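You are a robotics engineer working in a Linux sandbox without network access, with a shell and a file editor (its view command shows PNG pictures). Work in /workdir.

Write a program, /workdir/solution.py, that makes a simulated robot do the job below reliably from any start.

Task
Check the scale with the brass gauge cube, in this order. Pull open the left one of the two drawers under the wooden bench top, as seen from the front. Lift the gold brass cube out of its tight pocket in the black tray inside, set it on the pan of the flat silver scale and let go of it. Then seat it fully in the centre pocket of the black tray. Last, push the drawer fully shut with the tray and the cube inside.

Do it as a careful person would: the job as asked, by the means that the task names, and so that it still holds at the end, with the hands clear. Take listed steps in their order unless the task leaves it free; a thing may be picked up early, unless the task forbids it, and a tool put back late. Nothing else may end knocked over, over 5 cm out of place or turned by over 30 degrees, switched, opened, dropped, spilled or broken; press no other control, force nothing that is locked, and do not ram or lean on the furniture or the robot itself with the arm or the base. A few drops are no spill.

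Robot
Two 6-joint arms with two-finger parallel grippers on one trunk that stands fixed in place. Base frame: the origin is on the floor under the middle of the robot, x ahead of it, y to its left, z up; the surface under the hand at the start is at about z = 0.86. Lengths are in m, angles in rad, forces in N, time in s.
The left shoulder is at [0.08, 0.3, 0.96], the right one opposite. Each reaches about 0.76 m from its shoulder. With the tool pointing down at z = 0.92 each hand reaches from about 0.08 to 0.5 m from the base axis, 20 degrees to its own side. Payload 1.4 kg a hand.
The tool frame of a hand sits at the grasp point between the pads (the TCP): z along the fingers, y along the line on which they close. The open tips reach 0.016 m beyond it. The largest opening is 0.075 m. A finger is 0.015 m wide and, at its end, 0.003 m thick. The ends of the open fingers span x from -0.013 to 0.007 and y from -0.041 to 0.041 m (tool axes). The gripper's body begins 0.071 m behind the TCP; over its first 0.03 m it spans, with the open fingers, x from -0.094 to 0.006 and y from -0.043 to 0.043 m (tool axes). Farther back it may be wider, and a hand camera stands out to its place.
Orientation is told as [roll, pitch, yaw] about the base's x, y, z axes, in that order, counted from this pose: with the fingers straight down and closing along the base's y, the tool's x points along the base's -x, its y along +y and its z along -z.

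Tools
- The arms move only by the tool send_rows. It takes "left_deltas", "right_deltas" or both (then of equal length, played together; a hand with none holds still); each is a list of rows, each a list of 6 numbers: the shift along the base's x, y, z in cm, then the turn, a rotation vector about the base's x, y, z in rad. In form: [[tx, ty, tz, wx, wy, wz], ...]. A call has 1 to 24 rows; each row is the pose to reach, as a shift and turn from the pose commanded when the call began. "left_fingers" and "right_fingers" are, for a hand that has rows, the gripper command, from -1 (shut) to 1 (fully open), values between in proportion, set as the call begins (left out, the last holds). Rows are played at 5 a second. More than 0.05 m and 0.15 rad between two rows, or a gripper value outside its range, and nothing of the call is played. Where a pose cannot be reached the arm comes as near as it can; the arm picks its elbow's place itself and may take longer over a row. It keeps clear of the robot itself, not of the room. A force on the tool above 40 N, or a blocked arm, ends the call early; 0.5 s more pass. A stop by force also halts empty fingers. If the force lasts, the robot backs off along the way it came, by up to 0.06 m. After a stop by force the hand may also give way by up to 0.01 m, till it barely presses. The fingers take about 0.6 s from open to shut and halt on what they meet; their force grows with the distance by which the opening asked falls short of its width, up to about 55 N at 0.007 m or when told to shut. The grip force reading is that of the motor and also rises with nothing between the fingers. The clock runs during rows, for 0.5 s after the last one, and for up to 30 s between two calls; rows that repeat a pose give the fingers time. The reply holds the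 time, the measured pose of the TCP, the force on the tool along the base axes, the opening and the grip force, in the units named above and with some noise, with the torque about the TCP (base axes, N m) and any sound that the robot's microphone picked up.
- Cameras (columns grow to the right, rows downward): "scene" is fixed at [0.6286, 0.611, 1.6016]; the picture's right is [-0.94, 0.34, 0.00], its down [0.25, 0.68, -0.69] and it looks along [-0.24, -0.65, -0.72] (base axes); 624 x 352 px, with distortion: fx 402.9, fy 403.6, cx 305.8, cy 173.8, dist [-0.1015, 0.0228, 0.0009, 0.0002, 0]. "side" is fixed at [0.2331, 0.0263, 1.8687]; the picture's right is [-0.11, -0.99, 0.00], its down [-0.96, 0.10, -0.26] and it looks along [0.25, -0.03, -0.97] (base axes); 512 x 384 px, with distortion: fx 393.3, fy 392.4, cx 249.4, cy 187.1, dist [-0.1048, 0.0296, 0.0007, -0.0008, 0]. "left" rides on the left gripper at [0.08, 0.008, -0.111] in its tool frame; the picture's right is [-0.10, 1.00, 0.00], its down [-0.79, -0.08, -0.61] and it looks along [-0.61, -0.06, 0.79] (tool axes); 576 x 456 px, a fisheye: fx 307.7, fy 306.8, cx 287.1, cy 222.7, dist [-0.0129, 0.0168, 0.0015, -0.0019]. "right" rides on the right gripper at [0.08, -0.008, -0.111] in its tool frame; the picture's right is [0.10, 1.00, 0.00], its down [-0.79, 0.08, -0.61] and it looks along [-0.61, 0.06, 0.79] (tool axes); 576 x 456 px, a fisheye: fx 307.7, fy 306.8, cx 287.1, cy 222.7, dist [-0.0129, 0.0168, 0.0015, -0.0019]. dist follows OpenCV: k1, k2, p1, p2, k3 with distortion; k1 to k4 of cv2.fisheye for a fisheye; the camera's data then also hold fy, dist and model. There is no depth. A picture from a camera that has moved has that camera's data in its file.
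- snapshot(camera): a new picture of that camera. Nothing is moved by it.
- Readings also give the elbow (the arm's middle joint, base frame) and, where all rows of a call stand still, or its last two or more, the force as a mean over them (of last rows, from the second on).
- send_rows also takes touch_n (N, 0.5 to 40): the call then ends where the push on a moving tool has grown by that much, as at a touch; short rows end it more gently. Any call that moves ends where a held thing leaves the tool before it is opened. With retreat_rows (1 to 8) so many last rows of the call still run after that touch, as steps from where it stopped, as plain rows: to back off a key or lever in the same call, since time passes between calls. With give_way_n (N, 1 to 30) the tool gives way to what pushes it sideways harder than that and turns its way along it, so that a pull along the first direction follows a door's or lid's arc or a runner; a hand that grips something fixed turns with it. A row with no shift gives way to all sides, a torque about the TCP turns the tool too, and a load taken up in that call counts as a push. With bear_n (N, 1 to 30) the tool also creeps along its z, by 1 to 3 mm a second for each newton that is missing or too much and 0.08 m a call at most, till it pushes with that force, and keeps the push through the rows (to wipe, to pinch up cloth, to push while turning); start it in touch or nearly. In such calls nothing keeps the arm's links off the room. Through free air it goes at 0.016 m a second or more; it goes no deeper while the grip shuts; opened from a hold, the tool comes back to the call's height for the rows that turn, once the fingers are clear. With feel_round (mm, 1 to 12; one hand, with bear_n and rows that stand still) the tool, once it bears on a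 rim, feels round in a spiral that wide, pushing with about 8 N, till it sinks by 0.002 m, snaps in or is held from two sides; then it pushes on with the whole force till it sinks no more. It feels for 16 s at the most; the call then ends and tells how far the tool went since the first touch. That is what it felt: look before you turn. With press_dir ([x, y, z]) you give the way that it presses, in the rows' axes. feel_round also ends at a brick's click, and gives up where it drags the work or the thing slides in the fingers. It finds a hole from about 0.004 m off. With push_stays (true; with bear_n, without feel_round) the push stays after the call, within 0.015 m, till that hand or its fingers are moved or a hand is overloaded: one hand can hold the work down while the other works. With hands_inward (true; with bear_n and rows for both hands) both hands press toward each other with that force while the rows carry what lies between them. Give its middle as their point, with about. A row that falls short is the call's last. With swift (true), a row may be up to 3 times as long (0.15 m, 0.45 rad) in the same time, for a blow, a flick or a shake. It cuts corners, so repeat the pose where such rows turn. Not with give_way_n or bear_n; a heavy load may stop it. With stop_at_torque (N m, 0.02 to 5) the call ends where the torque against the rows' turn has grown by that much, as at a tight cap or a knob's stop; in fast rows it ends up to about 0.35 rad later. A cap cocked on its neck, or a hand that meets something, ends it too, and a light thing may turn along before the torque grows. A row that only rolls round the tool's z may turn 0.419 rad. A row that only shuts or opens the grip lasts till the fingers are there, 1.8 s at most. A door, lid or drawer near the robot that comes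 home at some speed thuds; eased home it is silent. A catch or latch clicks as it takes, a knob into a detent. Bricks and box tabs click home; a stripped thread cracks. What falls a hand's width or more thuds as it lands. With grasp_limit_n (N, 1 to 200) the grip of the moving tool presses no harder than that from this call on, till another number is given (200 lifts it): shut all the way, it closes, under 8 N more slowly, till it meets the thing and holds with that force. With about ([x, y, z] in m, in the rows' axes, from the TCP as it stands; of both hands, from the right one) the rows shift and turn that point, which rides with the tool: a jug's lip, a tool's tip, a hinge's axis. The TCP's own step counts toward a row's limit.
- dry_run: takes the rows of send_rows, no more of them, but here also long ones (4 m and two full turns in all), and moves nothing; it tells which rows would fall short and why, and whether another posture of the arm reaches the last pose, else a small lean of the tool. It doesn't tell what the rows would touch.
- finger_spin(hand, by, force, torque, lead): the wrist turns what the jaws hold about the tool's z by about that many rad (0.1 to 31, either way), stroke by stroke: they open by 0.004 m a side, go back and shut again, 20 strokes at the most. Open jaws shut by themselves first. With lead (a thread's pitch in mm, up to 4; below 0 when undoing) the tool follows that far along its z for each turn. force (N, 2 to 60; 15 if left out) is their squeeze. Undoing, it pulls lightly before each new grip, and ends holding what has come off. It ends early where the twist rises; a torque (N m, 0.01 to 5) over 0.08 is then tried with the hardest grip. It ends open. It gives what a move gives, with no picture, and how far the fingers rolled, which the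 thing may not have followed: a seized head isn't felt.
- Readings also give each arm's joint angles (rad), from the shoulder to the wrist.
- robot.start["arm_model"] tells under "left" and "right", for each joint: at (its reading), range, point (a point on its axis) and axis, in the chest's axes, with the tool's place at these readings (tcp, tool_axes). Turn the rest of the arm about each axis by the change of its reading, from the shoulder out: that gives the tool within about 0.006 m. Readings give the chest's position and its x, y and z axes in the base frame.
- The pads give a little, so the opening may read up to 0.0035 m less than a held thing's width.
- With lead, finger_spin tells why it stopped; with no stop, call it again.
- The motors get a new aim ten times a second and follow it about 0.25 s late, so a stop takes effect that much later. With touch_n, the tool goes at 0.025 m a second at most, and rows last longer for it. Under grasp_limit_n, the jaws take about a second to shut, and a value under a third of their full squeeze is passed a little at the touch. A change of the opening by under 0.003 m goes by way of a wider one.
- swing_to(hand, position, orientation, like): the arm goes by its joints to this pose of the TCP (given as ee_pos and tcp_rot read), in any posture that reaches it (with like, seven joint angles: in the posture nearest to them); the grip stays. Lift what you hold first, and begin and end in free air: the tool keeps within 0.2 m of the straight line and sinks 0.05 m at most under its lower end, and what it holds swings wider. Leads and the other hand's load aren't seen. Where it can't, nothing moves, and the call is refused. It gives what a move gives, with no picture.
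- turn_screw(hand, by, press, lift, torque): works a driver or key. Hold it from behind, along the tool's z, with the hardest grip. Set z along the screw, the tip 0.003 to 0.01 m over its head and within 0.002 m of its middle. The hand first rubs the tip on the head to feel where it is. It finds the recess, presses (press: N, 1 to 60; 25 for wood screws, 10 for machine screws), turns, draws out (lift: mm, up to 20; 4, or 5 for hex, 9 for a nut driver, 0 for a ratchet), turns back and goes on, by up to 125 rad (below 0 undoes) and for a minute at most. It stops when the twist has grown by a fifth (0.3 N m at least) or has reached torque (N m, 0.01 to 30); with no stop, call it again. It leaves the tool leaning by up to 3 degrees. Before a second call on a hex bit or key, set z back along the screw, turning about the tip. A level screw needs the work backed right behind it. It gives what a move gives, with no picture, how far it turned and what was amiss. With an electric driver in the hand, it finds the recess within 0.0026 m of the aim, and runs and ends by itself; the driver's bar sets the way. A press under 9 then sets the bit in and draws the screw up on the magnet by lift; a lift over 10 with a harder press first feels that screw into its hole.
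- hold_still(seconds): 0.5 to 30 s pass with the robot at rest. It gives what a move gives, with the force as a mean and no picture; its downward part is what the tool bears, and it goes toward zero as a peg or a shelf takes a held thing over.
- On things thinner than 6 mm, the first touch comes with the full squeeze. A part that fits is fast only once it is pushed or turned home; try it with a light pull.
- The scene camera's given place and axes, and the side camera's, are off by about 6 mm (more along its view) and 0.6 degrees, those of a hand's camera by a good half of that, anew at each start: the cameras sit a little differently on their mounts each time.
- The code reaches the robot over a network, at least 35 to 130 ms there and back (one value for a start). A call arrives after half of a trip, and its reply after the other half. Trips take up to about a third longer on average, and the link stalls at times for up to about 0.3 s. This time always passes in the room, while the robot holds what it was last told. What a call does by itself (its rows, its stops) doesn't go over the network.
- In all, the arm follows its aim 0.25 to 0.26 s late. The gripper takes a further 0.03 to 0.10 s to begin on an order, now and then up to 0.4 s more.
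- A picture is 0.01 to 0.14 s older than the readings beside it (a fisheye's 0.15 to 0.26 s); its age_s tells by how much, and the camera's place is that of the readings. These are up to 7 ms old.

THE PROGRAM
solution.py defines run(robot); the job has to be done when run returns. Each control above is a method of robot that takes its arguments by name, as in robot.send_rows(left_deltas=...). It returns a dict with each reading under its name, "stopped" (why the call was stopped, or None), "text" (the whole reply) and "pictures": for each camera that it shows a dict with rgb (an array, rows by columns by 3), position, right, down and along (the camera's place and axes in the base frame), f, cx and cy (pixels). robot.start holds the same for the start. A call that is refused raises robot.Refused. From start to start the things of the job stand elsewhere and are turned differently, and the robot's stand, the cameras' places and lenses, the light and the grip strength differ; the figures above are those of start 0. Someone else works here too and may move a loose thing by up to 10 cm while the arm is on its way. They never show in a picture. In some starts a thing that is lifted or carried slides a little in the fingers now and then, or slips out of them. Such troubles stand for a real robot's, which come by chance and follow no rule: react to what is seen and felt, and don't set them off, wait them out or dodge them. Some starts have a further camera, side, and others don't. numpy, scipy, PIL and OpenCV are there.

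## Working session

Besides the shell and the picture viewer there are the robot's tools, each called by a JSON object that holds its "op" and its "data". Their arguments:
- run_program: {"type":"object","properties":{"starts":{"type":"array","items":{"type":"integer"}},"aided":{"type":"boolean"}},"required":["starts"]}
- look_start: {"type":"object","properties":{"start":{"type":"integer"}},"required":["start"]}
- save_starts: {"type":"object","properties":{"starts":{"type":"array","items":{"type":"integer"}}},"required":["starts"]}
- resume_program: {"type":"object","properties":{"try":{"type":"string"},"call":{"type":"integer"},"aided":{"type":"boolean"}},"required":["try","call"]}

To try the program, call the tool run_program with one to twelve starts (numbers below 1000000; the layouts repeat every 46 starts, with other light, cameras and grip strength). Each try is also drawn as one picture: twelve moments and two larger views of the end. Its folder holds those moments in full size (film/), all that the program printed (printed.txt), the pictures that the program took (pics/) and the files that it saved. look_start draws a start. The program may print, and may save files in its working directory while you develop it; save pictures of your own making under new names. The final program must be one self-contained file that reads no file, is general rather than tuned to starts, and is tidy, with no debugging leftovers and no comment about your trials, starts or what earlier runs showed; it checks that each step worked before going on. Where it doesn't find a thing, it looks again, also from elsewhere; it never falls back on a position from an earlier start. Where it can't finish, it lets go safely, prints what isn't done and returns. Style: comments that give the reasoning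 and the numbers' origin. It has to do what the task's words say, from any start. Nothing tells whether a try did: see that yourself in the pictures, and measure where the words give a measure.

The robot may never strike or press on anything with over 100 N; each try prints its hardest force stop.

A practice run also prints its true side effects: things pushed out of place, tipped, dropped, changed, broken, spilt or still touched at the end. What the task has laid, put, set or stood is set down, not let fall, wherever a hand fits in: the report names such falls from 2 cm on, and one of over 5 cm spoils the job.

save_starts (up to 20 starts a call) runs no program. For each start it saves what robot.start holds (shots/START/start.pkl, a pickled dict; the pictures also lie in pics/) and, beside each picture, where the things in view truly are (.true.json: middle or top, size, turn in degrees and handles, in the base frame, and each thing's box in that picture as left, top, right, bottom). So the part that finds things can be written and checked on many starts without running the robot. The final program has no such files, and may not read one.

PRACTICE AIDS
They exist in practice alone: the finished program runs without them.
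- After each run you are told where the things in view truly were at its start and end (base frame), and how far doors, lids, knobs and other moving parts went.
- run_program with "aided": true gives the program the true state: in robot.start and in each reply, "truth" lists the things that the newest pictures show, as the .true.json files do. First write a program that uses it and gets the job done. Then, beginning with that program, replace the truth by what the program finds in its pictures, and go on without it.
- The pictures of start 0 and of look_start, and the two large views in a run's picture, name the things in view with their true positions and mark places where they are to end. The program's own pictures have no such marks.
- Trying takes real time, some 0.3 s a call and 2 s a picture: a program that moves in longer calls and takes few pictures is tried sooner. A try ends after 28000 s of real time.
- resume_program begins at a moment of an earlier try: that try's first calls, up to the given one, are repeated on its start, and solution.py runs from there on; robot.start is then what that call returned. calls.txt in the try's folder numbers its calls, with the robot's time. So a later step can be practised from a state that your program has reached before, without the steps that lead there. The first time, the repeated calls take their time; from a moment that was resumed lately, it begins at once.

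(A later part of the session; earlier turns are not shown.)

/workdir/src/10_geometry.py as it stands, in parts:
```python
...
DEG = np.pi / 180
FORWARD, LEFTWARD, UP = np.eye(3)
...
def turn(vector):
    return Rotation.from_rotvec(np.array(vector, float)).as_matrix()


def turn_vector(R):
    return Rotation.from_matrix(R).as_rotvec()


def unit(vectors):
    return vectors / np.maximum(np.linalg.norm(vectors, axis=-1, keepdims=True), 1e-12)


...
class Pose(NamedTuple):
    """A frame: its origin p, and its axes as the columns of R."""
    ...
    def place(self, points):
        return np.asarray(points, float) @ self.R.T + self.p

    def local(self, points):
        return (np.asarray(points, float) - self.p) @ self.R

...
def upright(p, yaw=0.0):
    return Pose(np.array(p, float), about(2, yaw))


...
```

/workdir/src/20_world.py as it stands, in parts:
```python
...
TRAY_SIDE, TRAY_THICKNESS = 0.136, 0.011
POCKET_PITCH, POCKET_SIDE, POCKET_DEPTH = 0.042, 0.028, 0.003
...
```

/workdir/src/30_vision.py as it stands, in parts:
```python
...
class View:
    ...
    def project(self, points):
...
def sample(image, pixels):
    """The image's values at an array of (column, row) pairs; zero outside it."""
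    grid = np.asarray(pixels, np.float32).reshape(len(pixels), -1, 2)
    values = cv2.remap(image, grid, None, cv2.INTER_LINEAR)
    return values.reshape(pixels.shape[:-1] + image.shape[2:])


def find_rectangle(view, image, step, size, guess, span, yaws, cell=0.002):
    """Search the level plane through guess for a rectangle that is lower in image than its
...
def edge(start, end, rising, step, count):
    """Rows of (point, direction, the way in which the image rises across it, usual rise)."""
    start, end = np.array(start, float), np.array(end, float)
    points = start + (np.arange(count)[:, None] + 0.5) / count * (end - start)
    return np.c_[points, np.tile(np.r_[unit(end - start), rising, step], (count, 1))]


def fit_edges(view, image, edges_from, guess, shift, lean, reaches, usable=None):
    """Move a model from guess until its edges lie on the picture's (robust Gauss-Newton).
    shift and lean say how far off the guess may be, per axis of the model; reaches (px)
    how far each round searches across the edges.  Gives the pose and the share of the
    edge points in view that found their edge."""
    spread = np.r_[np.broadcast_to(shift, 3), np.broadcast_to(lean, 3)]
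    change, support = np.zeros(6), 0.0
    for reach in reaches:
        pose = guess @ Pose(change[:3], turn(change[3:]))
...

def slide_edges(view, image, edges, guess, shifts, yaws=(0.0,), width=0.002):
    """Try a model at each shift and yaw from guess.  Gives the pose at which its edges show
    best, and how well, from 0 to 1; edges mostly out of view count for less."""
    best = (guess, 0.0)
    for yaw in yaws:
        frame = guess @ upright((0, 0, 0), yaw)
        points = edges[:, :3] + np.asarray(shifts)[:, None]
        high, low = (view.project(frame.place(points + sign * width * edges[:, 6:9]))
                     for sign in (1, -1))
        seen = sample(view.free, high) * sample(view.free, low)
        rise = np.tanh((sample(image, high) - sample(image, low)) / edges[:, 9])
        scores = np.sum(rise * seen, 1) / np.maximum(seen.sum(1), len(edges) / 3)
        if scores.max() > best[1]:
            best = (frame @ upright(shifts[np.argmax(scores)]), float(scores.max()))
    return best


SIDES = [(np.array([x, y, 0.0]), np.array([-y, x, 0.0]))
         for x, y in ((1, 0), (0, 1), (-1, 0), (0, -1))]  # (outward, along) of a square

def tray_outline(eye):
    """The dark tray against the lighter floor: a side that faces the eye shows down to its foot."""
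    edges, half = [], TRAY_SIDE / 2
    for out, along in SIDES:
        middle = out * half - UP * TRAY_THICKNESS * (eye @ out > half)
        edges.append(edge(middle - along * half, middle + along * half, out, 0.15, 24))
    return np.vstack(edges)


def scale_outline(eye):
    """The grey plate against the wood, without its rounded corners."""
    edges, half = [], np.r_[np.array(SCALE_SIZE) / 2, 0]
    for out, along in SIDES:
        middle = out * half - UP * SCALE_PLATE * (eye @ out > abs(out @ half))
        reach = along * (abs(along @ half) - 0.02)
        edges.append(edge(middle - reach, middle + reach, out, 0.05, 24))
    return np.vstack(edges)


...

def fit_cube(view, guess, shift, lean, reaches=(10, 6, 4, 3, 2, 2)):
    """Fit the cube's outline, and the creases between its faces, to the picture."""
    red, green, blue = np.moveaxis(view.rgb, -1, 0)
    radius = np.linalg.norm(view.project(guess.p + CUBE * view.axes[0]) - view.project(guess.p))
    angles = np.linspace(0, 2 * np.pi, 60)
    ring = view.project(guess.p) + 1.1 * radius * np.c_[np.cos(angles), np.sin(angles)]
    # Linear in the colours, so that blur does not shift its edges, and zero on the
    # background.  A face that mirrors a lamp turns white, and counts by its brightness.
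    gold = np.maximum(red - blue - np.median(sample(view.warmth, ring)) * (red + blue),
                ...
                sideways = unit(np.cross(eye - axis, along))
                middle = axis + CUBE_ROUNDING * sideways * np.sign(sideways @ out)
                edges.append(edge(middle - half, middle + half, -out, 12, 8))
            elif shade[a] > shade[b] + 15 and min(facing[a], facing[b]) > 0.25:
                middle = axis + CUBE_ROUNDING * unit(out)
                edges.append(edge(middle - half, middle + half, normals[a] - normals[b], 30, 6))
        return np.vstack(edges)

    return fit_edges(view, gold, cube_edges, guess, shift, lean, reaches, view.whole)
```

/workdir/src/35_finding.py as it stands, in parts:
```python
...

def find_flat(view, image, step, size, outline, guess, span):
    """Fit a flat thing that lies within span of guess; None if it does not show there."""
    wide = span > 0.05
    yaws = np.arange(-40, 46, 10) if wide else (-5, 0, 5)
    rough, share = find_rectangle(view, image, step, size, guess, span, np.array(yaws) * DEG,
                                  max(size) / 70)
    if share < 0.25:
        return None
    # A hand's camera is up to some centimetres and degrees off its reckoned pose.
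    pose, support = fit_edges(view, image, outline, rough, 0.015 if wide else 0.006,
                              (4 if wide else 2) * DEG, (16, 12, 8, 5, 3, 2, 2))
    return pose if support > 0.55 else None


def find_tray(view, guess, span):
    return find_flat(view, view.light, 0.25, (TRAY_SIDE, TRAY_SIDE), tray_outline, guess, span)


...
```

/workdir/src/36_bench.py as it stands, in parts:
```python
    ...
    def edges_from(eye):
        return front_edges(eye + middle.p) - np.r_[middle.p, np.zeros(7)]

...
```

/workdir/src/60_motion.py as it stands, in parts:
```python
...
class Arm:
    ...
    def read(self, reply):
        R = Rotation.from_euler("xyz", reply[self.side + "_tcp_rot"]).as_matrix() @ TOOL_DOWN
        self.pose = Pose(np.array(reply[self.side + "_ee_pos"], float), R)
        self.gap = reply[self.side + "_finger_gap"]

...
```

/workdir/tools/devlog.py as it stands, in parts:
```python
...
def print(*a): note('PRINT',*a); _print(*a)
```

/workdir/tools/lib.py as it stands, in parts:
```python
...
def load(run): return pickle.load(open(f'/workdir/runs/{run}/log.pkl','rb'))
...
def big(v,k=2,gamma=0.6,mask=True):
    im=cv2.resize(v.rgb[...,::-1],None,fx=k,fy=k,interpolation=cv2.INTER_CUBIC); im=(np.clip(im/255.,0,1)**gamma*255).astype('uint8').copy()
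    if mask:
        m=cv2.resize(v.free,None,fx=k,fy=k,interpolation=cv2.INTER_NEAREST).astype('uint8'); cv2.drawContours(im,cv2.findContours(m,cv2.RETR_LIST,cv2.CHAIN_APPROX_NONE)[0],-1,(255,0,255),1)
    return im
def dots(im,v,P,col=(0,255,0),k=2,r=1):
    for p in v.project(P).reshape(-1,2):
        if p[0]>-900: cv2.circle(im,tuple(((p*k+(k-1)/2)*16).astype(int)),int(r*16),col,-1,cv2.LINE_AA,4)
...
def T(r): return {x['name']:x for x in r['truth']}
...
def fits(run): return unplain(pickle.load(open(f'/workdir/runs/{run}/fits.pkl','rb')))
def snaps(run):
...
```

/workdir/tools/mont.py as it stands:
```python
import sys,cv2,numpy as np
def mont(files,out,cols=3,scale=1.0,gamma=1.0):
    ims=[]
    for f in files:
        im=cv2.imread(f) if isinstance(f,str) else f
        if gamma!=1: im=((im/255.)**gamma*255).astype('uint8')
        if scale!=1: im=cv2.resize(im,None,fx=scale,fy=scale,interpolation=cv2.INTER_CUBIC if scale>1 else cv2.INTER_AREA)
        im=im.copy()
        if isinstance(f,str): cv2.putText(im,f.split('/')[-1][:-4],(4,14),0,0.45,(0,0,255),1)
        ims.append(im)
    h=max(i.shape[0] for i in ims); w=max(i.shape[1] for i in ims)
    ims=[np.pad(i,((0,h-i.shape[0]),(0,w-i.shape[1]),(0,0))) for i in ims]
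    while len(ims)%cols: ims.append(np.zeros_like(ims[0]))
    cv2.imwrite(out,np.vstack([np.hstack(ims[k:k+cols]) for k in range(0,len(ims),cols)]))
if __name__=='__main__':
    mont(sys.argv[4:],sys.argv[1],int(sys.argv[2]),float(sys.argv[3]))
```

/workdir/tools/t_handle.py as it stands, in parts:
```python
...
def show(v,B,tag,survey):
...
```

View /tmp/a.png

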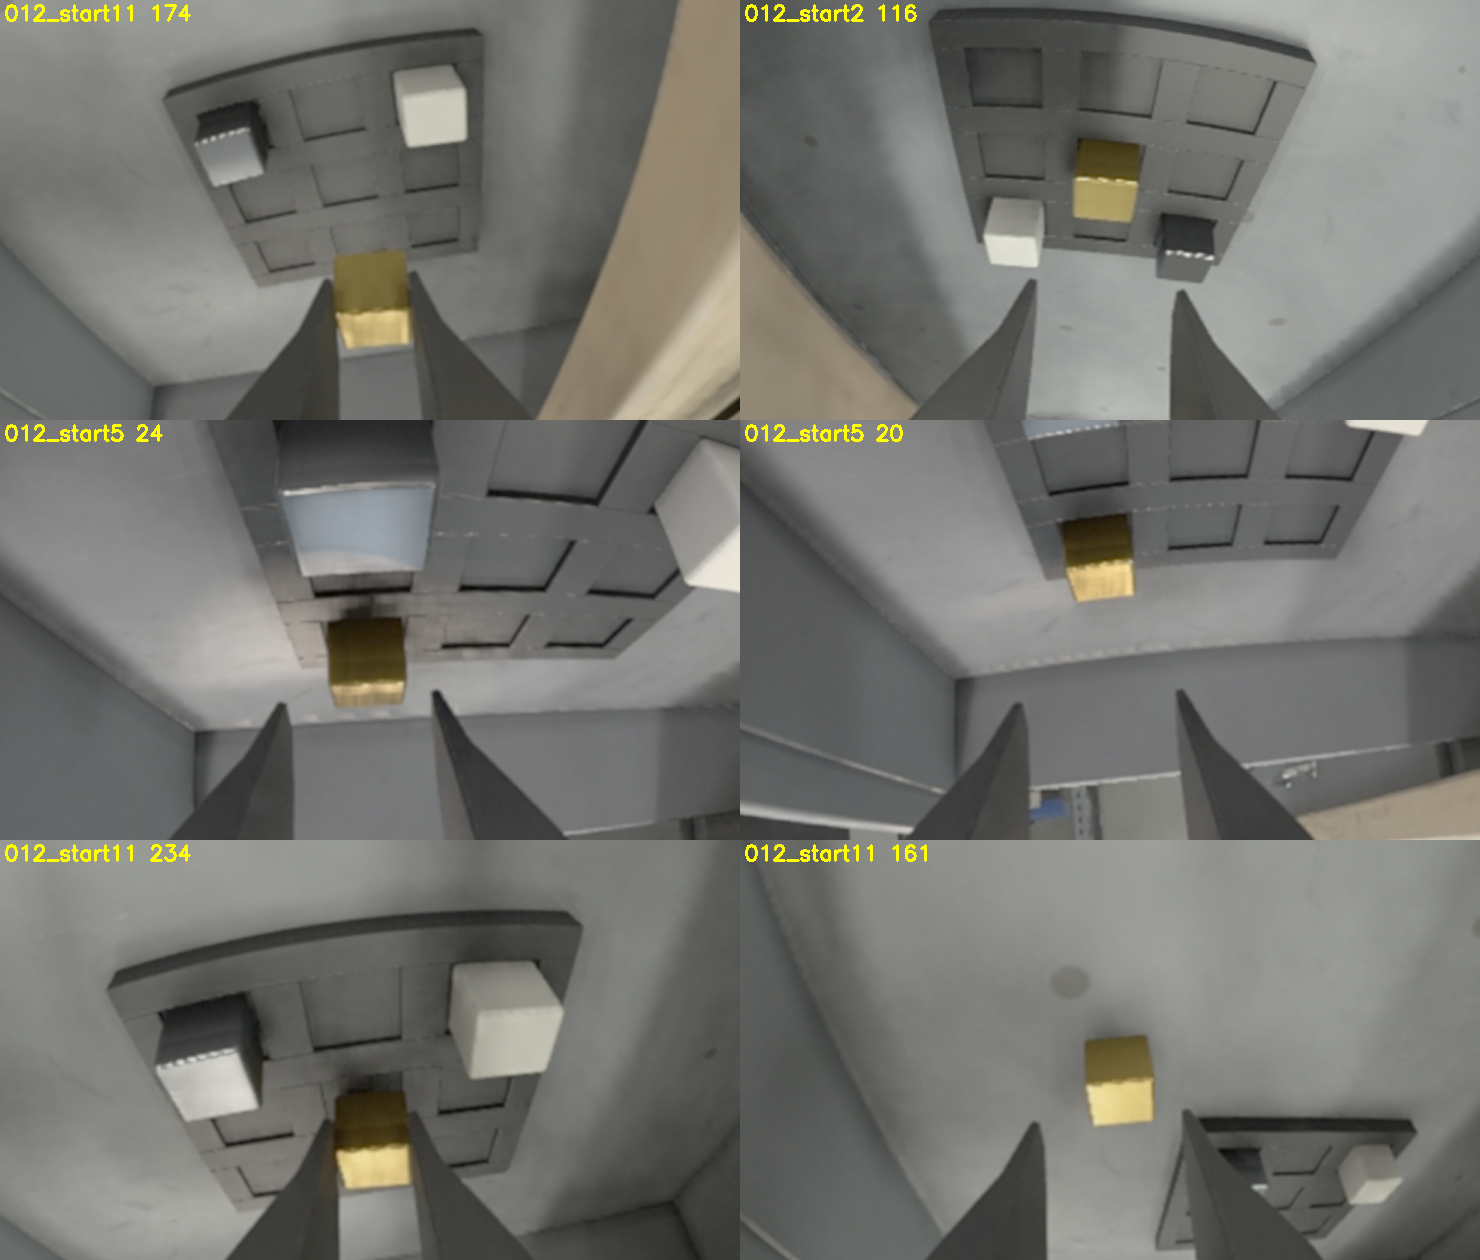

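```bash
cd /workdir; python3 - <<'E'
p='src/30_vision.py'; s=open(p).read()
a=s.index('def tray_outline'); b=s.index('def scale_outline')
s=s[:a]+'''def tray_outline(eye):
    """The dark tray against the lighter floor.  Its sides and its pockets' walls are darker
    still, so each that faces the eye, and is at least a pixel wide, gives two edges."""
    edges, half = [], TRAY_SIDE / 2
    for out, along in SIDES:
        edges.append(edge(out * half - along * half, out * half + along * half,
                          -out if eye @ out > half else out, 0.15, 20))
        walls = [(out * half, half, TRAY_THICKNESS, 0, 20)] + [
            (POCKET_PITCH * np.array([row, column, 0]) - out * POCKET_SIDE / 2,
             POCKET_SIDE * 0.45, POCKET_DEPTH, 1, 4) for row in (-1, 0, 1) for column in (-1, 0, 1)]
        for top, reach, height, with_rim, count in walls:
            if height * (eye - top) @ out / np.sum((eye - top) ** 2) > with_rim / 300:
                edges += [edge(middle - along * reach, middle + along * reach, rising, 0.15, count)
                          for middle, rising in ((top - height * UP, out), (top, -out))[:1 + with_rim]]
    return np.vstack(edges)


'''+s[b:]
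open(p,'w').write(s)
E
cat > tools/t_tray.py <<'E'
exec(open('/workdir/tools/lib.py').read())
import os
def cases(runs,every=1):
    for run in runs:
        S=snaps(run); seen=set()
        F=[(m,a,r) for m,name,a,r in fits(run) if name=='find_tray' and a[1]<0.05]
        for m,a,r in F[::every]:
            yield run,m,S[m][1](),a[0],r
def best_fit(v,g,rng,n=10):
    best=(None,0)
    for i in range(n):
        g2=g@Pose(rng.normal(size=3)*0.004*(i>0),turn(rng.normal(size=3)*1.5*DEG*(i>0)))
        r=fit_edges(v,v.light,tray_outline,g2,0.01,3*DEG,(16,12,8,5,3,2,2))
        if r[1]>best[1]: best=r
    return best
if __name__=='__main__':
    rng=np.random.default_rng(0); out=[]
    for run,m,v,g,r in list(cases(['012_start2'],2))+list(cases(['012_start5'],2))+list(cases(['012_start11'],6)):
        f,s=best_fit(v,r or g,rng); out.append((run,m,f,s))
        print(run[4:],m,f'{s:.2f}',(f.local(g.p)*1000).round(0),r and (f.local(r.p)*1000).round(1))
    pickle.dump([(a,b,(f.p,f.R),s) for a,b,f,s in out],open('/tmp/trayref.pkl','wb'))
E
time python3 tools/t_tray.py
```

```text
start2 22 0.70 [-2.  6. -4.] [ 1.4  0.  -0.4]
start2 29 0.54 [-0.  0. -0.] [ 0.2 -0.  -0.2]
start2 78 0.74 [2. 0. 0.] [-0.   0.8 -0.2]
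start2 89 0.67 [-0.  0. -2.] [-0.1  1.1 -0.2]
start2 99 0.68 [0. 2. 1.] [-0.2  0.9 -0.2]
start2 109 0.70 [0. 1. 0.] [-0.2  0.8 -0.2]
start2 116 0.79 [-3.  0. -1.] [ 1.2 -4.  -0.2]
start2 130 0.92 [-1.  1.  0.] [-0.1 -0.1 -0. ]
start2 138 0.88 [ 1. -2. -1.] [-0.2 -0.2  0.1]
start2 150 0.93 [-2.  2.  1.] [-0.1  0.2 -0.1]
start2 160 0.87 [ 2. -1.  1.] [-0.3 -0.  -0. ]
start2 167 0.89 [-1. -1. -2.] [-0.5 -0.2  0.1]
start5 20 0.89 [  2. -13.  -3.] [-0.1 -5.2 -0.2]
start5 28 0.57 [ 1. -6.  0.] None
start5 39 0.71 [-0.  2. -4.] None
start5 52 0.72 [-4.  5.  0.] None
start5 59 0.65 [-5.  7.  2.] None
start5 63 0.59 [-6.  8.  1.] None
start11 40 0.78 [ 6.  0. -6.] [  2.3 -17.4  -5. ]
start11 136 0.70 [-4.  5. -1.] None
start11 159 0.69 [-5. -7. -5.] [-0.5  7.2  2.8]
start11 186 0.62 [-5. -1.  2.] [-4.5  1.9  2.6]
start11 217 0.58 [-5.  1.  2.] [-4.8  1.8  2.5]
start11 248 0.60 [-2.  3.  4.] None
start11 278 0.59 [-4.  1.  4.] None
start11 310 0.77 [-3. -2.  3.] [-3.3  1.   2.5]
start11 338 0.63 [-2.  4.  4.] None
start11 373 0.62 [-4. -2. -0.] [-3.4  0.2  0.1]
start11 408 0.65 [-4. -3. -0.] [-3.3  0.2 -0. ]
start11 440 0.68 [-2.  1.  1.] [-2.5 -0.2 -0.8]
start11 468 0.79 [-2.  1. -1.] [-1.1 -0.3  0.3]
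start11 497 0.69 [-4.  0. -1.] [-3.2  0.1  0. ]
start11 530 0.63 [-4.  2. -1.] [-3.2  0.5  0.6]
start11 564 0.69 [-5. -0. -1.] [-3.2  0.1 -0.1]
start11 585 0.52 [-2.  1.  2.] None
start11 623 0.67 [-4. -0.  3.] [-3.5  0.4  0.3]
start11 658 0.59 [-2.  1.  2.] [-4.   0.9  1.2]
start11 688 0.64 [-4. -1.  1.] [-3.5  0.3  0.2]
start11 717 0.68 [-4.  0.  1.] [-3.5  0.3  0.2]
real	0m33.731s
user	0m32.474s
sys	0m1.135s
```

```bash
cd /workdir; python3 - <<'E'
exec(open('/workdir/tools/lib.py').read())
R=pickle.load(open('/tmp/trayref.pkl','rb')); ims=[]; SS={}
for run,m,(p,Rm),s in R:
    if (run[9:],m) in (('2',29),('2',109),('5',28),('5',63),('11',40),('11',217),('11',248),('11',585),('11',338)):
        SS.setdefault(run,snaps(run)); v=SS[run][m][1](); f=Pose(p,Rm); im=big(v,1.5,.55,False); dots(im,v,f.place(tray_outline(f.local(v.eye))[:,:3]),(0,255,0),1.5,1)
        im=im[:400,130:730].copy(); cv2.putText(im,f'{run[4:]} {m} {s:.2f}',(4,20),0,.7,(0,255,255),2); ims.append(im)
mont(ims,'/tmp/a.png',3)
E
```

```text
(no output)
```

View /tmp/a.png

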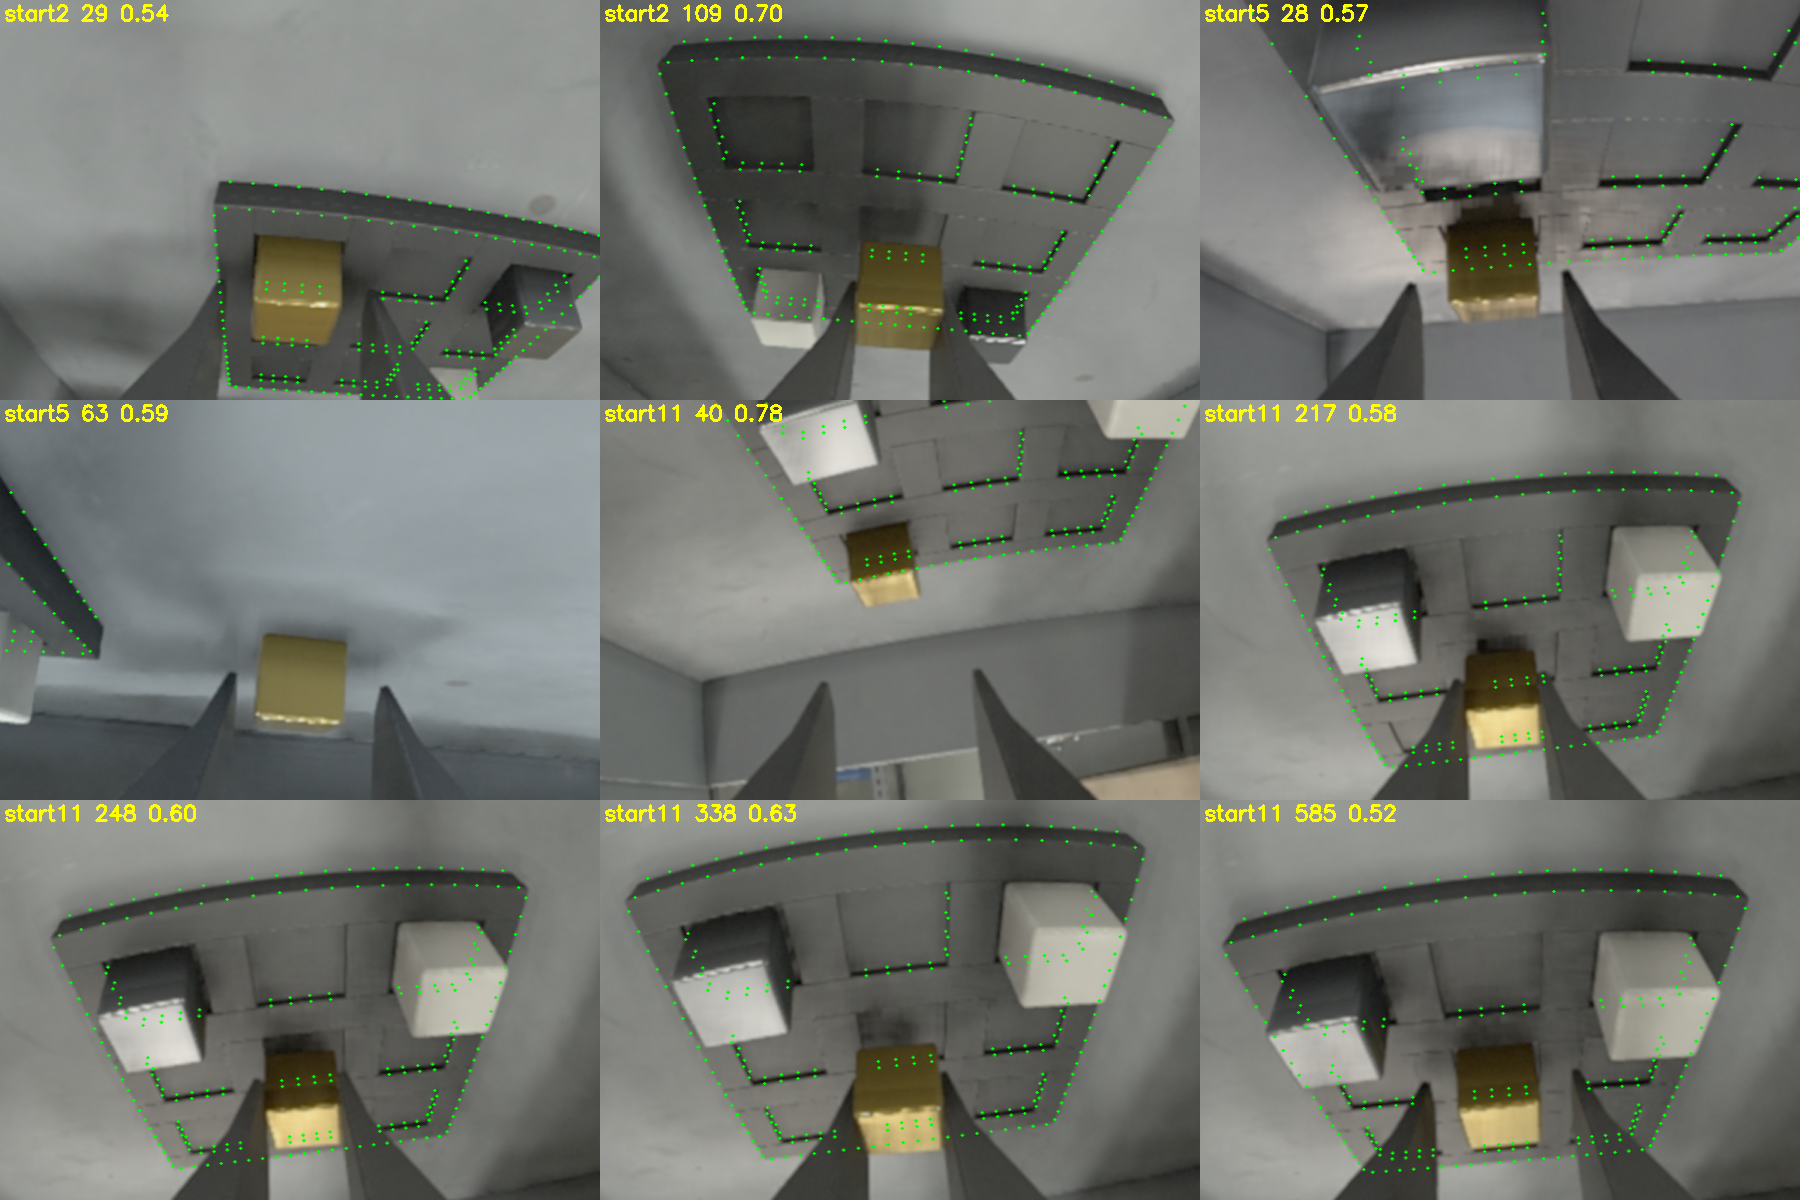

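```bash
cd /workdir; python3 - <<'E'
p='src/30_vision.py'; s=open(p).read()
a=s.index('def fit_edges'); b=s.index('def slide_edges')
s=s[:a]+'''def match_edges(view, image, usable, edges, pose, reach):
    """Search across each edge point, up to reach (px).  Gives the offset of the edge found,
    how clear it is from 0 to 1, and the offset's slopes by a shift and a turn of the model."""
    points, usual = edges[:, :3], edges[:, 9]
    pixels = view.project(pose.place(points))
    jacobian = 1e4 * (view.project(pose.place(points[:, None] + 1e-4 * np.eye(3))) - pixels[:, None])
    along, rising = (np.einsum("nk,nkp->np", edges[:, k:k + 3], jacobian) for k in (3, 6))
    along = unit(along)
    across = unit(rising - along * np.sum(rising * along, -1, keepdims=True))
    offsets = np.arange(-reach - 1, reach + 1.01, 0.5)
    line = pixels[:, None] + offsets[:, None] * across[:, None]
    profile = np.mean([sample(image, line + k * along[:, None]) for k in (-1.5, 0, 1.5)], 0)
    free = sample(usable, line) > 0.99
    rise = (profile[:, 4:] - profile[:, :-4]) * free[:, 4:] * free[:, :-4] / usual[:, None]
    offsets, seen = offsets[2:-2], free[:, len(offsets) // 2]
    # Of several edges take a near one; the square root keeps a harsh one from winning.
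    merit = np.sqrt(np.maximum(rise, 0)) * (1 - 0.3 * (offsets / reach) ** 2)
    peak = (rise[:, 1:-1] >= rise[:, :-2]) & (rise[:, 1:-1] >= rise[:, 2:])
    at = 1 + np.argmax(merit[:, 1:-1] * peak, 1)
    rows = np.arange(len(at))
    before, top, after = (rise[rows, at + k] for k in (-1, 0, 1))
    found = offsets[at] + 0.25 * np.clip((after - before) / np.maximum(
        2 * top - before - after, 1e-6), -1, 1)
    slopes = np.einsum("nkp,np->nk", jacobian, across)
    return (found[seen], (np.clip(top, 0, 1) * peak[rows, at - 1])[seen],
            np.c_[slopes, np.cross(points, slopes)][seen])


def fit_edges(view, image, edges_from, guess, shift, lean, reach, tries=6, usable=None):
    """Move a model from guess until its edges lie on the picture's (robust Gauss-Newton).
    shift and lean say how far off the guess may be, per axis of the model, and reach how
    far that is in pixels.  Further tries begin a random step from the best so far.
    Gives the pose and its support: the share of the edge points in view that found their edge."""
    spread = np.r_[np.broadcast_to(shift, 3), np.broadcast_to(lean, 3)]
    random, best, results = np.random.default_rng(0), np.zeros(6), [(0.0, guess, 0.0)]
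    for attempt in range(tries):
        change = best + (attempt > 0) * 0.5 * spread * random.normal(size=6)
        for width in np.geomspace(reach / (1 + attempt % 2), 2, 6):
            pose = guess @ Pose(change[:3], turn(change[3:]))
            found, trust, slopes = match_edges(view, image, view.free if usable is None else usable,
                                               edges_from(pose.local(view.eye)), pose, width)
            move = np.zeros(6)
            for scatter in np.geomspace(width, max(width / 4, 0.7), 5):
                # Neighbouring points share their errors, so each counts as good to twice that.
                weights = trust / (1 + ((found - slopes @ move) / scatter) ** 2) ** 2 / (2 * scatter) ** 2
                move = np.linalg.solve((slopes.T * weights) @ slopes + np.diag(spread ** -2.0),
                                       (slopes.T * weights) @ found - change / spread ** 2)
            change += move
        hits = np.minimum(2 * trust, 1) * np.exp(-(found - slopes @ move) ** 2 / 2)
        support = hits.sum() / max(len(hits), 30)
        merit = support - 0.005 * np.sum((change / spread) ** 2)
        if merit > results[-1][0]:
            best = change
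            results.append((merit, guess @ Pose(change[:3], turn(change[3:])), support))
    return results[-1][1:]


'''+s[b:]
s=s.replace("def fit_cube(view, guess, shift, lean, reaches=(10, 6, 4, 3, 2, 2)):","def fit_cube(view, guess, shift, lean, tries):")
s=s.replace("    return fit_edges(view, gold, cube_edges, guess, shift, lean, reaches, view.whole)","    return fit_edges(view, gold, cube_edges, guess, shift, lean, max(0.3 * radius, 3), tries, view.whole)")
open(p,'w').write(s)
p='src/35_finding.py'; s=open(p).read()
a=s.index('def find_flat'); b=s.index('def find_tray')
s=s[:a]+'''def find_flat(view, image, step, size, outline, guess, span):
    """Fit a flat thing that lies within span of guess; None if it does not show there."""
    # A hand's camera is up to some centimetres and degrees off its reckoned pose.
    if span < 0.05:
        pose, support = fit_edges(view, image, outline, guess, 0.008, 2 * DEG, 20, 8)
        if support > 0.55:
            return pose
    rough, share = find_rectangle(view, image, step, size, guess, span,
                                  np.arange(-40, 46, 10) * DEG, max(size) / 70)
    if share < 0.2:
        return None
    pose, support = fit_edges(view, image, outline, rough, 0.015, 4 * DEG, 16, 10)
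    find_flat.support = support
    return pose if support > 0.5 else None


'''+s[b:]
open(p,'w').write(s)
E
cat > tools/t_tray.py <<'E'
exec(open('/workdir/tools/lib.py').read())
def cases(runs,every=1):
    for run in runs:
        S=snaps(run); seen=set()
        F=[(m,a,r) for m,name,a,r in fits(run) if name=='find_tray' and a[1]<0.05]
        for m,a,r in F[::every]:
            yield run,m,S[m][1](),a[0],r
if __name__=='__main__':
    rng=np.random.default_rng(0); out=[]
    for run,m,v,g,r in list(cases(['012_start2'],3))+list(cases(['012_start5'],2))+list(cases(['012_start11'],6)):
        t0=time.time(); f,s=fit_edges(v,v.light,tray_outline,g,0.008,2*DEG,20,8); t1=time.time()-t0
        f2,s2=fit_edges(v,v.light,tray_outline,f,0.008,2*DEG,12,24)
        P=[]
        for i in range(3):
            g2=f2@Pose(rng.normal(size=3)*0.008,turn(rng.normal(size=3)*2.5*DEG)); a,b=fit_edges(v,v.light,tray_outline,g2,0.008,2*DEG,20,8); P.append(f'{np.linalg.norm(a.p-f2.p)*1000:.1f}/{b:.2f}')
        w=fit_edges(v,v.light,tray_outline,f2@upright((0.042,0,0)),0.008,2*DEG,20,8)[1]; w2=fit_edges(v,v.light,tray_outline,f2@upright((0,0.042,0)),0.008,2*DEG,20,8)[1]
        out.append((run,m,f,s))
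        print(run[4:],m,f'{s:.2f} {s2:.2f} {t1:.1f}s',(f2.local(f.p)*1000).round(1),(turn_vector(f.R.T@f2.R)/DEG).round(1),*P,f'wrong {w:.2f} {w2:.2f}')
    pickle.dump([(a,b,(f.p,f.R),s) for a,b,f,s in out],open('/tmp/trayref.pkl','wb'))
E
time python3 tools/t_tray.py
```

```text
start2 22 0.71 0.71 0.5s [-0.1  0.   0. ] [0.1 0.  0. ] 0.1/0.71 13.8/0.58 28.0/0.34 wrong 0.49 0.36
start2 74 0.76 0.76 0.3s [ 0. -0. -0.] [ 0.1 -0.  -0. ] 0.2/0.76 0.1/0.76 0.0/0.76 wrong 0.36 0.50
start2 89 0.68 0.68 0.3s [ 0. -0.  0.] [0. 0. 0.] 0.3/0.69 0.4/0.65 0.0/0.68 wrong 0.36 0.49
start2 104 0.69 0.69 0.3s [-0.  0. -0.] [-0.  0.  0.] 0.2/0.69 0.1/0.69 0.1/0.69 wrong 0.36 0.50
start2 116 0.80 0.79 0.5s [-0.  0. -0.] [ 0.  0. -0.] 0.1/0.80 17.0/0.43 0.1/0.80 wrong 0.40 0.50
start2 132 0.89 0.89 0.4s [-0.  0.  0.] [0.  0.1 0. ] 13.5/0.51 0.1/0.90 0.3/0.89 wrong 0.45 0.73
start2 150 0.89 0.90 0.5s [-0. -0.  0.] [0.  0.1 0. ] 0.1/0.89 0.3/0.89 0.1/0.89 wrong 0.42 0.67
start2 164 0.87 0.88 0.5s [-0.  0. -0.] [-0.   0.1  0. ] 0.2/0.87 13.1/0.48 19.0/0.41 wrong 0.40 0.58
start5 20 0.81 0.83 0.5s [-0.1 -0.3  0.1] [-0.3  0.1 -0. ] 0.3/0.82 0.2/0.83 0.6/0.78 wrong 0.49 0.77
start5 28 0.59 0.60 0.5s [ 0.1 -0.   0.2] [-0.3  0.   0.2] 0.4/0.59 0.7/0.58 11.6/0.41 wrong 0.45 0.50
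start5 39 0.69 0.72 0.4s [-0.1  0.   0.1] [-0.4  0.1 -0.3] 0.5/0.72 0.4/0.70 0.4/0.70 wrong 0.43 0.39
start5 52 0.65 0.68 0.5s [-1.2  1.3  1. ] [-0.6  0.1 -0. ] 1.2/0.66 4.5/0.62 25.5/0.25 wrong 0.44 0.39
start5 59 0.67 0.68 0.5s [-0.4  0.2  0.2] [-0.1 -0.   0.1] 10.1/0.25 1.5/0.66 4.6/0.35 wrong 0.42 0.39
start5 63 0.61 0.63 0.4s [-2.5  1.2  0.7] [-0.3  0.2  0.1] 24.4/0.28 13.0/0.54 21.6/0.23 wrong 0.37 0.31
start11 40 0.78 0.79 0.4s [-0.1 -0.1  0.1] [-0.2  0.2  0.1] 0.2/0.79 29.9/0.30 0.5/0.78 wrong 0.49 0.58
start11 136 0.68 0.67 0.4s [-0.3  0.7  0.3] [-0.1 -0.  -0.1] 30.9/0.26 0.4/0.66 20.6/0.28 wrong 0.40 0.40
start11 159 0.70 0.71 0.4s [ 0.3 -0.5 -0.7] [-0.2  0.6  0. ] 1.9/0.70 0.8/0.69 10.5/0.45 wrong 0.41 0.41
start11 186 0.62 0.64 0.4s [-0.3 -0.2 -0.1] [-0.1  0.5 -0.1] 0.1/0.64 0.2/0.64 0.2/0.63 wrong 0.35 0.44
start11 217 0.54 0.62 0.4s [-0.9 -0.5 -0. ] [-0.6  1.2 -0.5] 0.2/0.62 0.2/0.63 18.1/0.28 wrong 0.35 0.45
start11 248 0.50 0.62 0.5s [-1.3  1.1  0.8] [-1.   1.2 -0.9] 0.2/0.63 21.4/0.22 0.5/0.64 wrong 0.33 0.44
start11 278 0.53 0.60 0.5s [-1.   0.5  0.6] [-0.8  0.9 -0.7] 0.2/0.60 0.2/0.62 21.8/0.21 wrong 0.31 0.43
start11 310 0.75 0.76 0.3s [-0.1  0.   0. ] [-0.1  0.2 -0.1] 0.2/0.75 0.2/0.75 0.2/0.76 wrong 0.39 0.56
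start11 338 0.64 0.65 0.4s [-0.2  0.  -0. ] [-0.1  0.3 -0.1] 17.2/0.45 27.3/0.27 2.3/0.43 wrong 0.36 0.51
start11 373 0.62 0.64 0.4s [-0.2  0.  -0.1] [-0.2  0.4 -0. ] 0.1/0.64 0.2/0.63 0.2/0.62 wrong 0.36 0.49
start11 408 0.63 0.64 0.4s [-0.3  0.  -0. ] [-0.1  0.5 -0.1] 0.3/0.63 0.1/0.63 0.1/0.65 wrong 0.35 0.51
start11 440 0.66 0.67 0.5s [-0.2  0.1  0. ] [-0.1  0.3 -0.1] 0.0/0.67 0.2/0.67 0.1/0.67 wrong 0.34 0.55
start11 468 0.75 0.76 0.4s [-0.   0.   0.1] [-0.2  0.1  0. ] 1.8/0.71 4.6/0.45 0.1/0.76 wrong 0.41 0.55
start11 497 0.67 0.68 0.4s [-0.3  0.  -0.1] [-0.1  0.4 -0.1] 0.1/0.68 16.8/0.30 0.3/0.67 wrong 0.37 0.54
start11 530 0.62 0.64 0.4s [-0.3  0.   0.1] [-0.1  0.3 -0.1] 0.4/0.64 0.4/0.63 30.6/0.29 wrong 0.34 0.50
start11 564 0.65 0.67 0.5s [-0.3  0.1  0. ] [-0.2  0.4 -0.1] 0.3/0.66 0.2/0.66 0.2/0.66 wrong 0.36 0.54
start11 585 0.53 0.53 0.4s [-0.5 -0.3 -0. ] [-0.1  0.6 -0. ] 0.5/0.54 0.4/0.54 0.3/0.54 wrong 0.30 0.35
start11 623 0.64 0.66 0.4s [-0.3  0.  -0. ] [-0.2  0.4 -0. ] 0.1/0.66 0.2/0.66 0.1/0.66 wrong 0.36 0.52
start11 658 0.59 0.61 0.3s [-0.3 -0.  -0.1] [-0.2  0.5 -0. ] 0.4/0.61 0.1/0.61 12.3/0.41 wrong 0.34 0.46
start11 688 0.63 0.65 0.5s [-0.3 -0.  -0.1] [-0.1  0.5 -0. ] 2.6/0.56 17.0/0.23 0.1/0.65 wrong 0.35 0.53
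start11 717 0.64 0.67 0.3s [-0.3  0.1 -0. ] [-0.2  0.4 -0.1] 2.3/0.56 0.2/0.66 19.3/0.39 wrong 0.36 0.52
real	2m18.774s
user	2m16.264s
sys	0m0.880s
```

```bash
cd /workdir; python3 - <<'E'
p='src/30_vision.py'; s=open(p).read()
a=s.index('def match_edges'); b=s.index('def slide_edges')
s=s[:a]+'''def edge_profiles(view, image, usable, edges, pose, reach):
    """For each edge point in view: how clear an edge (0 to 1) lies at each half pixel across
    it, out to reach, and how many pixels it moves across by a shift and a turn of the model."""
    points, usual = edges[:, :3], edges[:, 9:]
    pixels = view.project(pose.place(points))
    jacobian = 1e4 * (view.project(pose.place(points[:, None] + 1e-4 * np.eye(3))) - pixels[:, None])
    along, rising = (np.einsum("nk,nkp->np", edges[:, k:k + 3], jacobian) for k in (3, 6))
    along = unit(along)
    across = unit(rising - along * np.sum(rising * along, -1, keepdims=True))
    line = pixels[:, None] + np.arange(-reach - 1, reach + 1.01, 0.5)[:, None] * across[:, None]
    profile = sample(image, line + along[:, None]) + sample(image, line - along[:, None])
    free = sample(usable, line) > 0.99
    rise = np.maximum(profile[:, 4:] - profile[:, :-4], 0) * free[:, 4:] * free[:, :-4] / 2
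    seen, slopes = free[:, 2 * reach + 2], np.einsum("nkp,np->nk", jacobian, across)
    # The ratio keeps a harsh edge from outweighing faint ones, and leaves each peak in place.
    return np.float32(rise / (rise + usual / 2))[seen], np.c_[slopes, np.cross(points, slopes)][seen]


def fit_edges(view, image, edges_from, guess, shift, lean, reach, usable=None):
    """Move a model from guess until its edges lie on the picture's.  shift and lean say how
    far off the guess may be, per axis of the model, and reach how far that is in pixels.
    A swarm of poses is scattered ever less widely over ever less blurred edges, and the best
    are kept.  Gives the pose and its support, the share of its edge points that show."""
    spread = np.r_[np.broadcast_to(shift, 3), np.broadcast_to(lean, 3)]
    random, swarm = np.random.default_rng(0), np.zeros((40, 6))
    for blur in np.geomspace(reach / 4, 0.15, 18):
        change = swarm[0]
        pose = guess @ Pose(change[:3], turn(change[3:]))
        clear, slopes = edge_profiles(view, image, view.free if usable is None else usable,
                                      edges_from(pose.local(view.eye)), pose, reach)
        if len(clear) < 15:
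            return guess, 0.0
        width = 2 * int(blur) + 1
        table = cv2.blur(cv2.dilate(clear, np.ones((1, width))), (width, 1))
        scatter = np.linalg.inv(slopes.T @ slopes / len(slopes) / blur ** 2 + np.diag(spread ** -2.0))
        steps = random.multivariate_normal(np.zeros(6), scatter, (20, 40))
        swarm = (swarm + steps * np.linspace(0, 1.5, 20)[:, None, None]).reshape(-1, 6)
        columns = 2 * ((swarm - change) @ slopes.T + reach)
        scores = sample(table, np.stack(np.broadcast_arrays(columns, np.arange(len(clear))), -1)).mean(1)
        swarm = swarm[np.argsort(0.002 * np.sum((swarm / spread) ** 2, 1) - scores)[:40]]
    change = swarm.mean(0)
    return guess @ Pose(change[:3], turn(change[3:])), float(np.mean(clear[:, 2 * reach] > 0.4))


'''+s[b:]
s=s.replace("def fit_cube(view, guess, shift, lean, tries):","def fit_cube(view, guess, shift, lean):")
s=s.replace("max(0.3 * radius, 3), tries, view.whole)","int(0.4 * radius) + 3, view.whole)")
open(p,'w').write(s)
E
cat > tools/t_tray.py <<'E'
exec(open('/workdir/tools/lib.py').read())
def cases(runs,every=1):
    for run in runs:
        S=snaps(run); seen=set()
        F=[(m,a,r) for m,name,a,r in fits(run) if name=='find_tray' and a[1]<0.05]
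        for m,a,r in F[::every]:
            yield run,m,S[m][1](),a[0],r
if __name__=='__main__':
    rng=np.random.default_rng(0); out=[]; RE=int(sys.argv[1]); bad=0
    for run,m,v,g,r in list(cases(['012_start2'],3))+list(cases(['012_start5'],2))+list(cases(['012_start11'],10)):
        t0=time.time(); f,s=fit_edges(v,v.light,tray_outline,g,0.01,3*DEG,RE); t1=time.time()-t0
        f2,s2=fit_edges(v,v.light,tray_outline,f,0.01,3*DEG,12)
        P=[]
        for i in range(4):
            g2=f2@Pose(rng.normal(size=3)*0.008,turn(rng.normal(size=3)*2.5*DEG)); a,b=fit_edges(v,v.light,tray_outline,g2,0.01,3*DEG,RE); P.append(f'{np.linalg.norm(a.p-f2.p)*1000:.1f}/{b:.2f}'); bad+=np.linalg.norm(a.p-f2.p)>0.002
        out.append((run,m,f,s))
        print(run[4:],m,f'{s:.2f} {s2:.2f} {t1:.1f}s',(f2.local(f.p)*1000).round(1),(turn_vector(f.R.T@f2.R)/DEG).round(1),*P)
    print(bad,4*len(out))
    pickle.dump([(a,b,(f.p,f.R),s) for a,b,f,s in out],open('/tmp/trayref.pkl','wb'))
E
time python3 tools/t_tray.py 48
```

```text
start2 22 0.84 0.84 0.4s [-0.1  0.1 -0.1] [-0.1 -0.  -0.1] 0.3/0.83 0.2/0.83 0.2/0.84 0.1/0.85
start2 74 0.85 0.85 0.4s [0. 0. 0.] [0. 0. 0.] 0.1/0.85 0.1/0.85 0.1/0.85 0.1/0.85
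start2 89 0.83 0.82 0.4s [ 0.  -0.1 -0. ] [ 0.1 -0.1 -0. ] 0.1/0.82 0.1/0.83 0.1/0.83 0.1/0.83
start2 104 0.82 0.82 0.4s [0. 0. 0.] [0. 0. 0.] 0.0/0.82 0.1/0.82 0.1/0.82 0.1/0.82
start2 116 0.89 0.88 0.4s [0. 0. 0.] [0. 0. 0.] 0.1/0.88 0.2/0.88 0.0/0.88 0.1/0.88
start2 132 0.91 0.92 0.3s [0. 0. 0.] [0. 0. 0.] 0.4/0.91 0.1/0.92 0.4/0.92 0.0/0.92
start2 150 0.94 0.94 0.4s [0. 0. 0.] [0. 0. 0.] 0.1/0.94 0.1/0.94 0.0/0.94 0.2/0.93
start2 164 0.90 0.90 0.3s [0. 0. 0.] [0. 0. 0.] 0.1/0.90 0.1/0.90 0.1/0.90 0.1/0.90
start5 20 0.92 0.92 0.3s [-0. -0. -0.] [ 0.  0. -0.] 0.0/0.92 0.0/0.92 0.0/0.92 0.1/0.92
start5 28 0.83 0.81 0.3s [0. 0. 0.] [0. 0. 0.] 0.0/0.81 0.1/0.82 0.1/0.80 0.0/0.83
start5 39 0.83 0.83 0.4s [-0.2  0.2  0. ] [-0.2  0.1  0.1] 0.4/0.83 0.7/0.84 1.0/0.83 1.4/0.83
start5 52 0.83 0.84 0.4s [-0.5  0.6  0.6] [-0.2 -0.2 -0. ] 0.2/0.83 0.1/0.83 0.6/0.83 0.2/0.84
start5 59 0.81 0.81 0.4s [0. 0. 0.] [0. 0. 0.] 0.3/0.80 0.4/0.80 0.2/0.81 0.6/0.80
start5 63 0.69 0.69 0.3s [-0.1  0.1  0.1] [ 0.1 -0.   0. ] 4.7/0.68 0.4/0.69 0.2/0.69 0.2/0.69
start11 40 0.85 0.85 0.4s [0. 0. 0.] [0. 0. 0.] 0.0/0.86 0.1/0.85 0.1/0.85 0.1/0.85
start11 153 0.82 0.82 0.4s [0. 0. 0.] [0. 0. 0.] 0.5/0.82 0.3/0.81 0.2/0.82 0.5/0.82
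start11 195 0.73 0.72 0.4s [-0.1 -0.1 -0.1] [ 0.1  0.2 -0. ] 0.2/0.72 0.2/0.73 0.0/0.72 0.2/0.73
start11 248 0.73 0.73 0.3s [-0.3  0.  -0.1] [-0.2  0.4 -0.2] 0.2/0.74 0.2/0.73 0.1/0.73 0.1/0.73
start11 304 0.86 0.86 0.3s [0. 0. 0.] [0. 0. 0.] 0.2/0.86 0.0/0.86 0.3/0.86 0.1/0.86
start11 350 0.75 0.75 0.3s [0. 0. 0.] [0. 0. 0.] 0.0/0.74 0.1/0.74 0.1/0.74 0.1/0.75
start11 408 0.73 0.73 0.3s [0. 0. 0.] [0. 0. 0.] 0.1/0.73 0.1/0.73 0.0/0.74 0.1/0.75
start11 458 0.79 0.80 0.4s [0. 0. 0.] [0. 0. 0.] 0.2/0.80 0.2/0.81 38.0/0.37 0.2/0.80
start11 509 0.73 0.73 0.3s [0. 0. 0.] [0. 0. 0.] 0.2/0.74 0.2/0.74 0.2/0.74 0.2/0.74
start11 564 0.75 0.75 0.3s [0. 0. 0.] [0. 0. 0.] 0.1/0.76 0.0/0.75 0.1/0.75 0.0/0.76
start11 611 0.72 0.73 0.4s [ 0.  0. -0.] [-0.  0.  0.] 0.1/0.71 0.2/0.72 0.1/0.72 0.1/0.73
start11 669 0.76 0.75 0.3s [0. 0. 0.] [0. 0. 0.] 0.1/0.76 0.1/0.74 0.1/0.74 0.0/0.74
start11 717 0.74 0.74 0.3s [0. 0. 0.] [0. 0. 0.] 0.1/0.74 0.1/0.74 0.1/0.74 0.1/0.74
2 108
real	0m55.978s
user	1m42.442s
sys	0m0.872s
```

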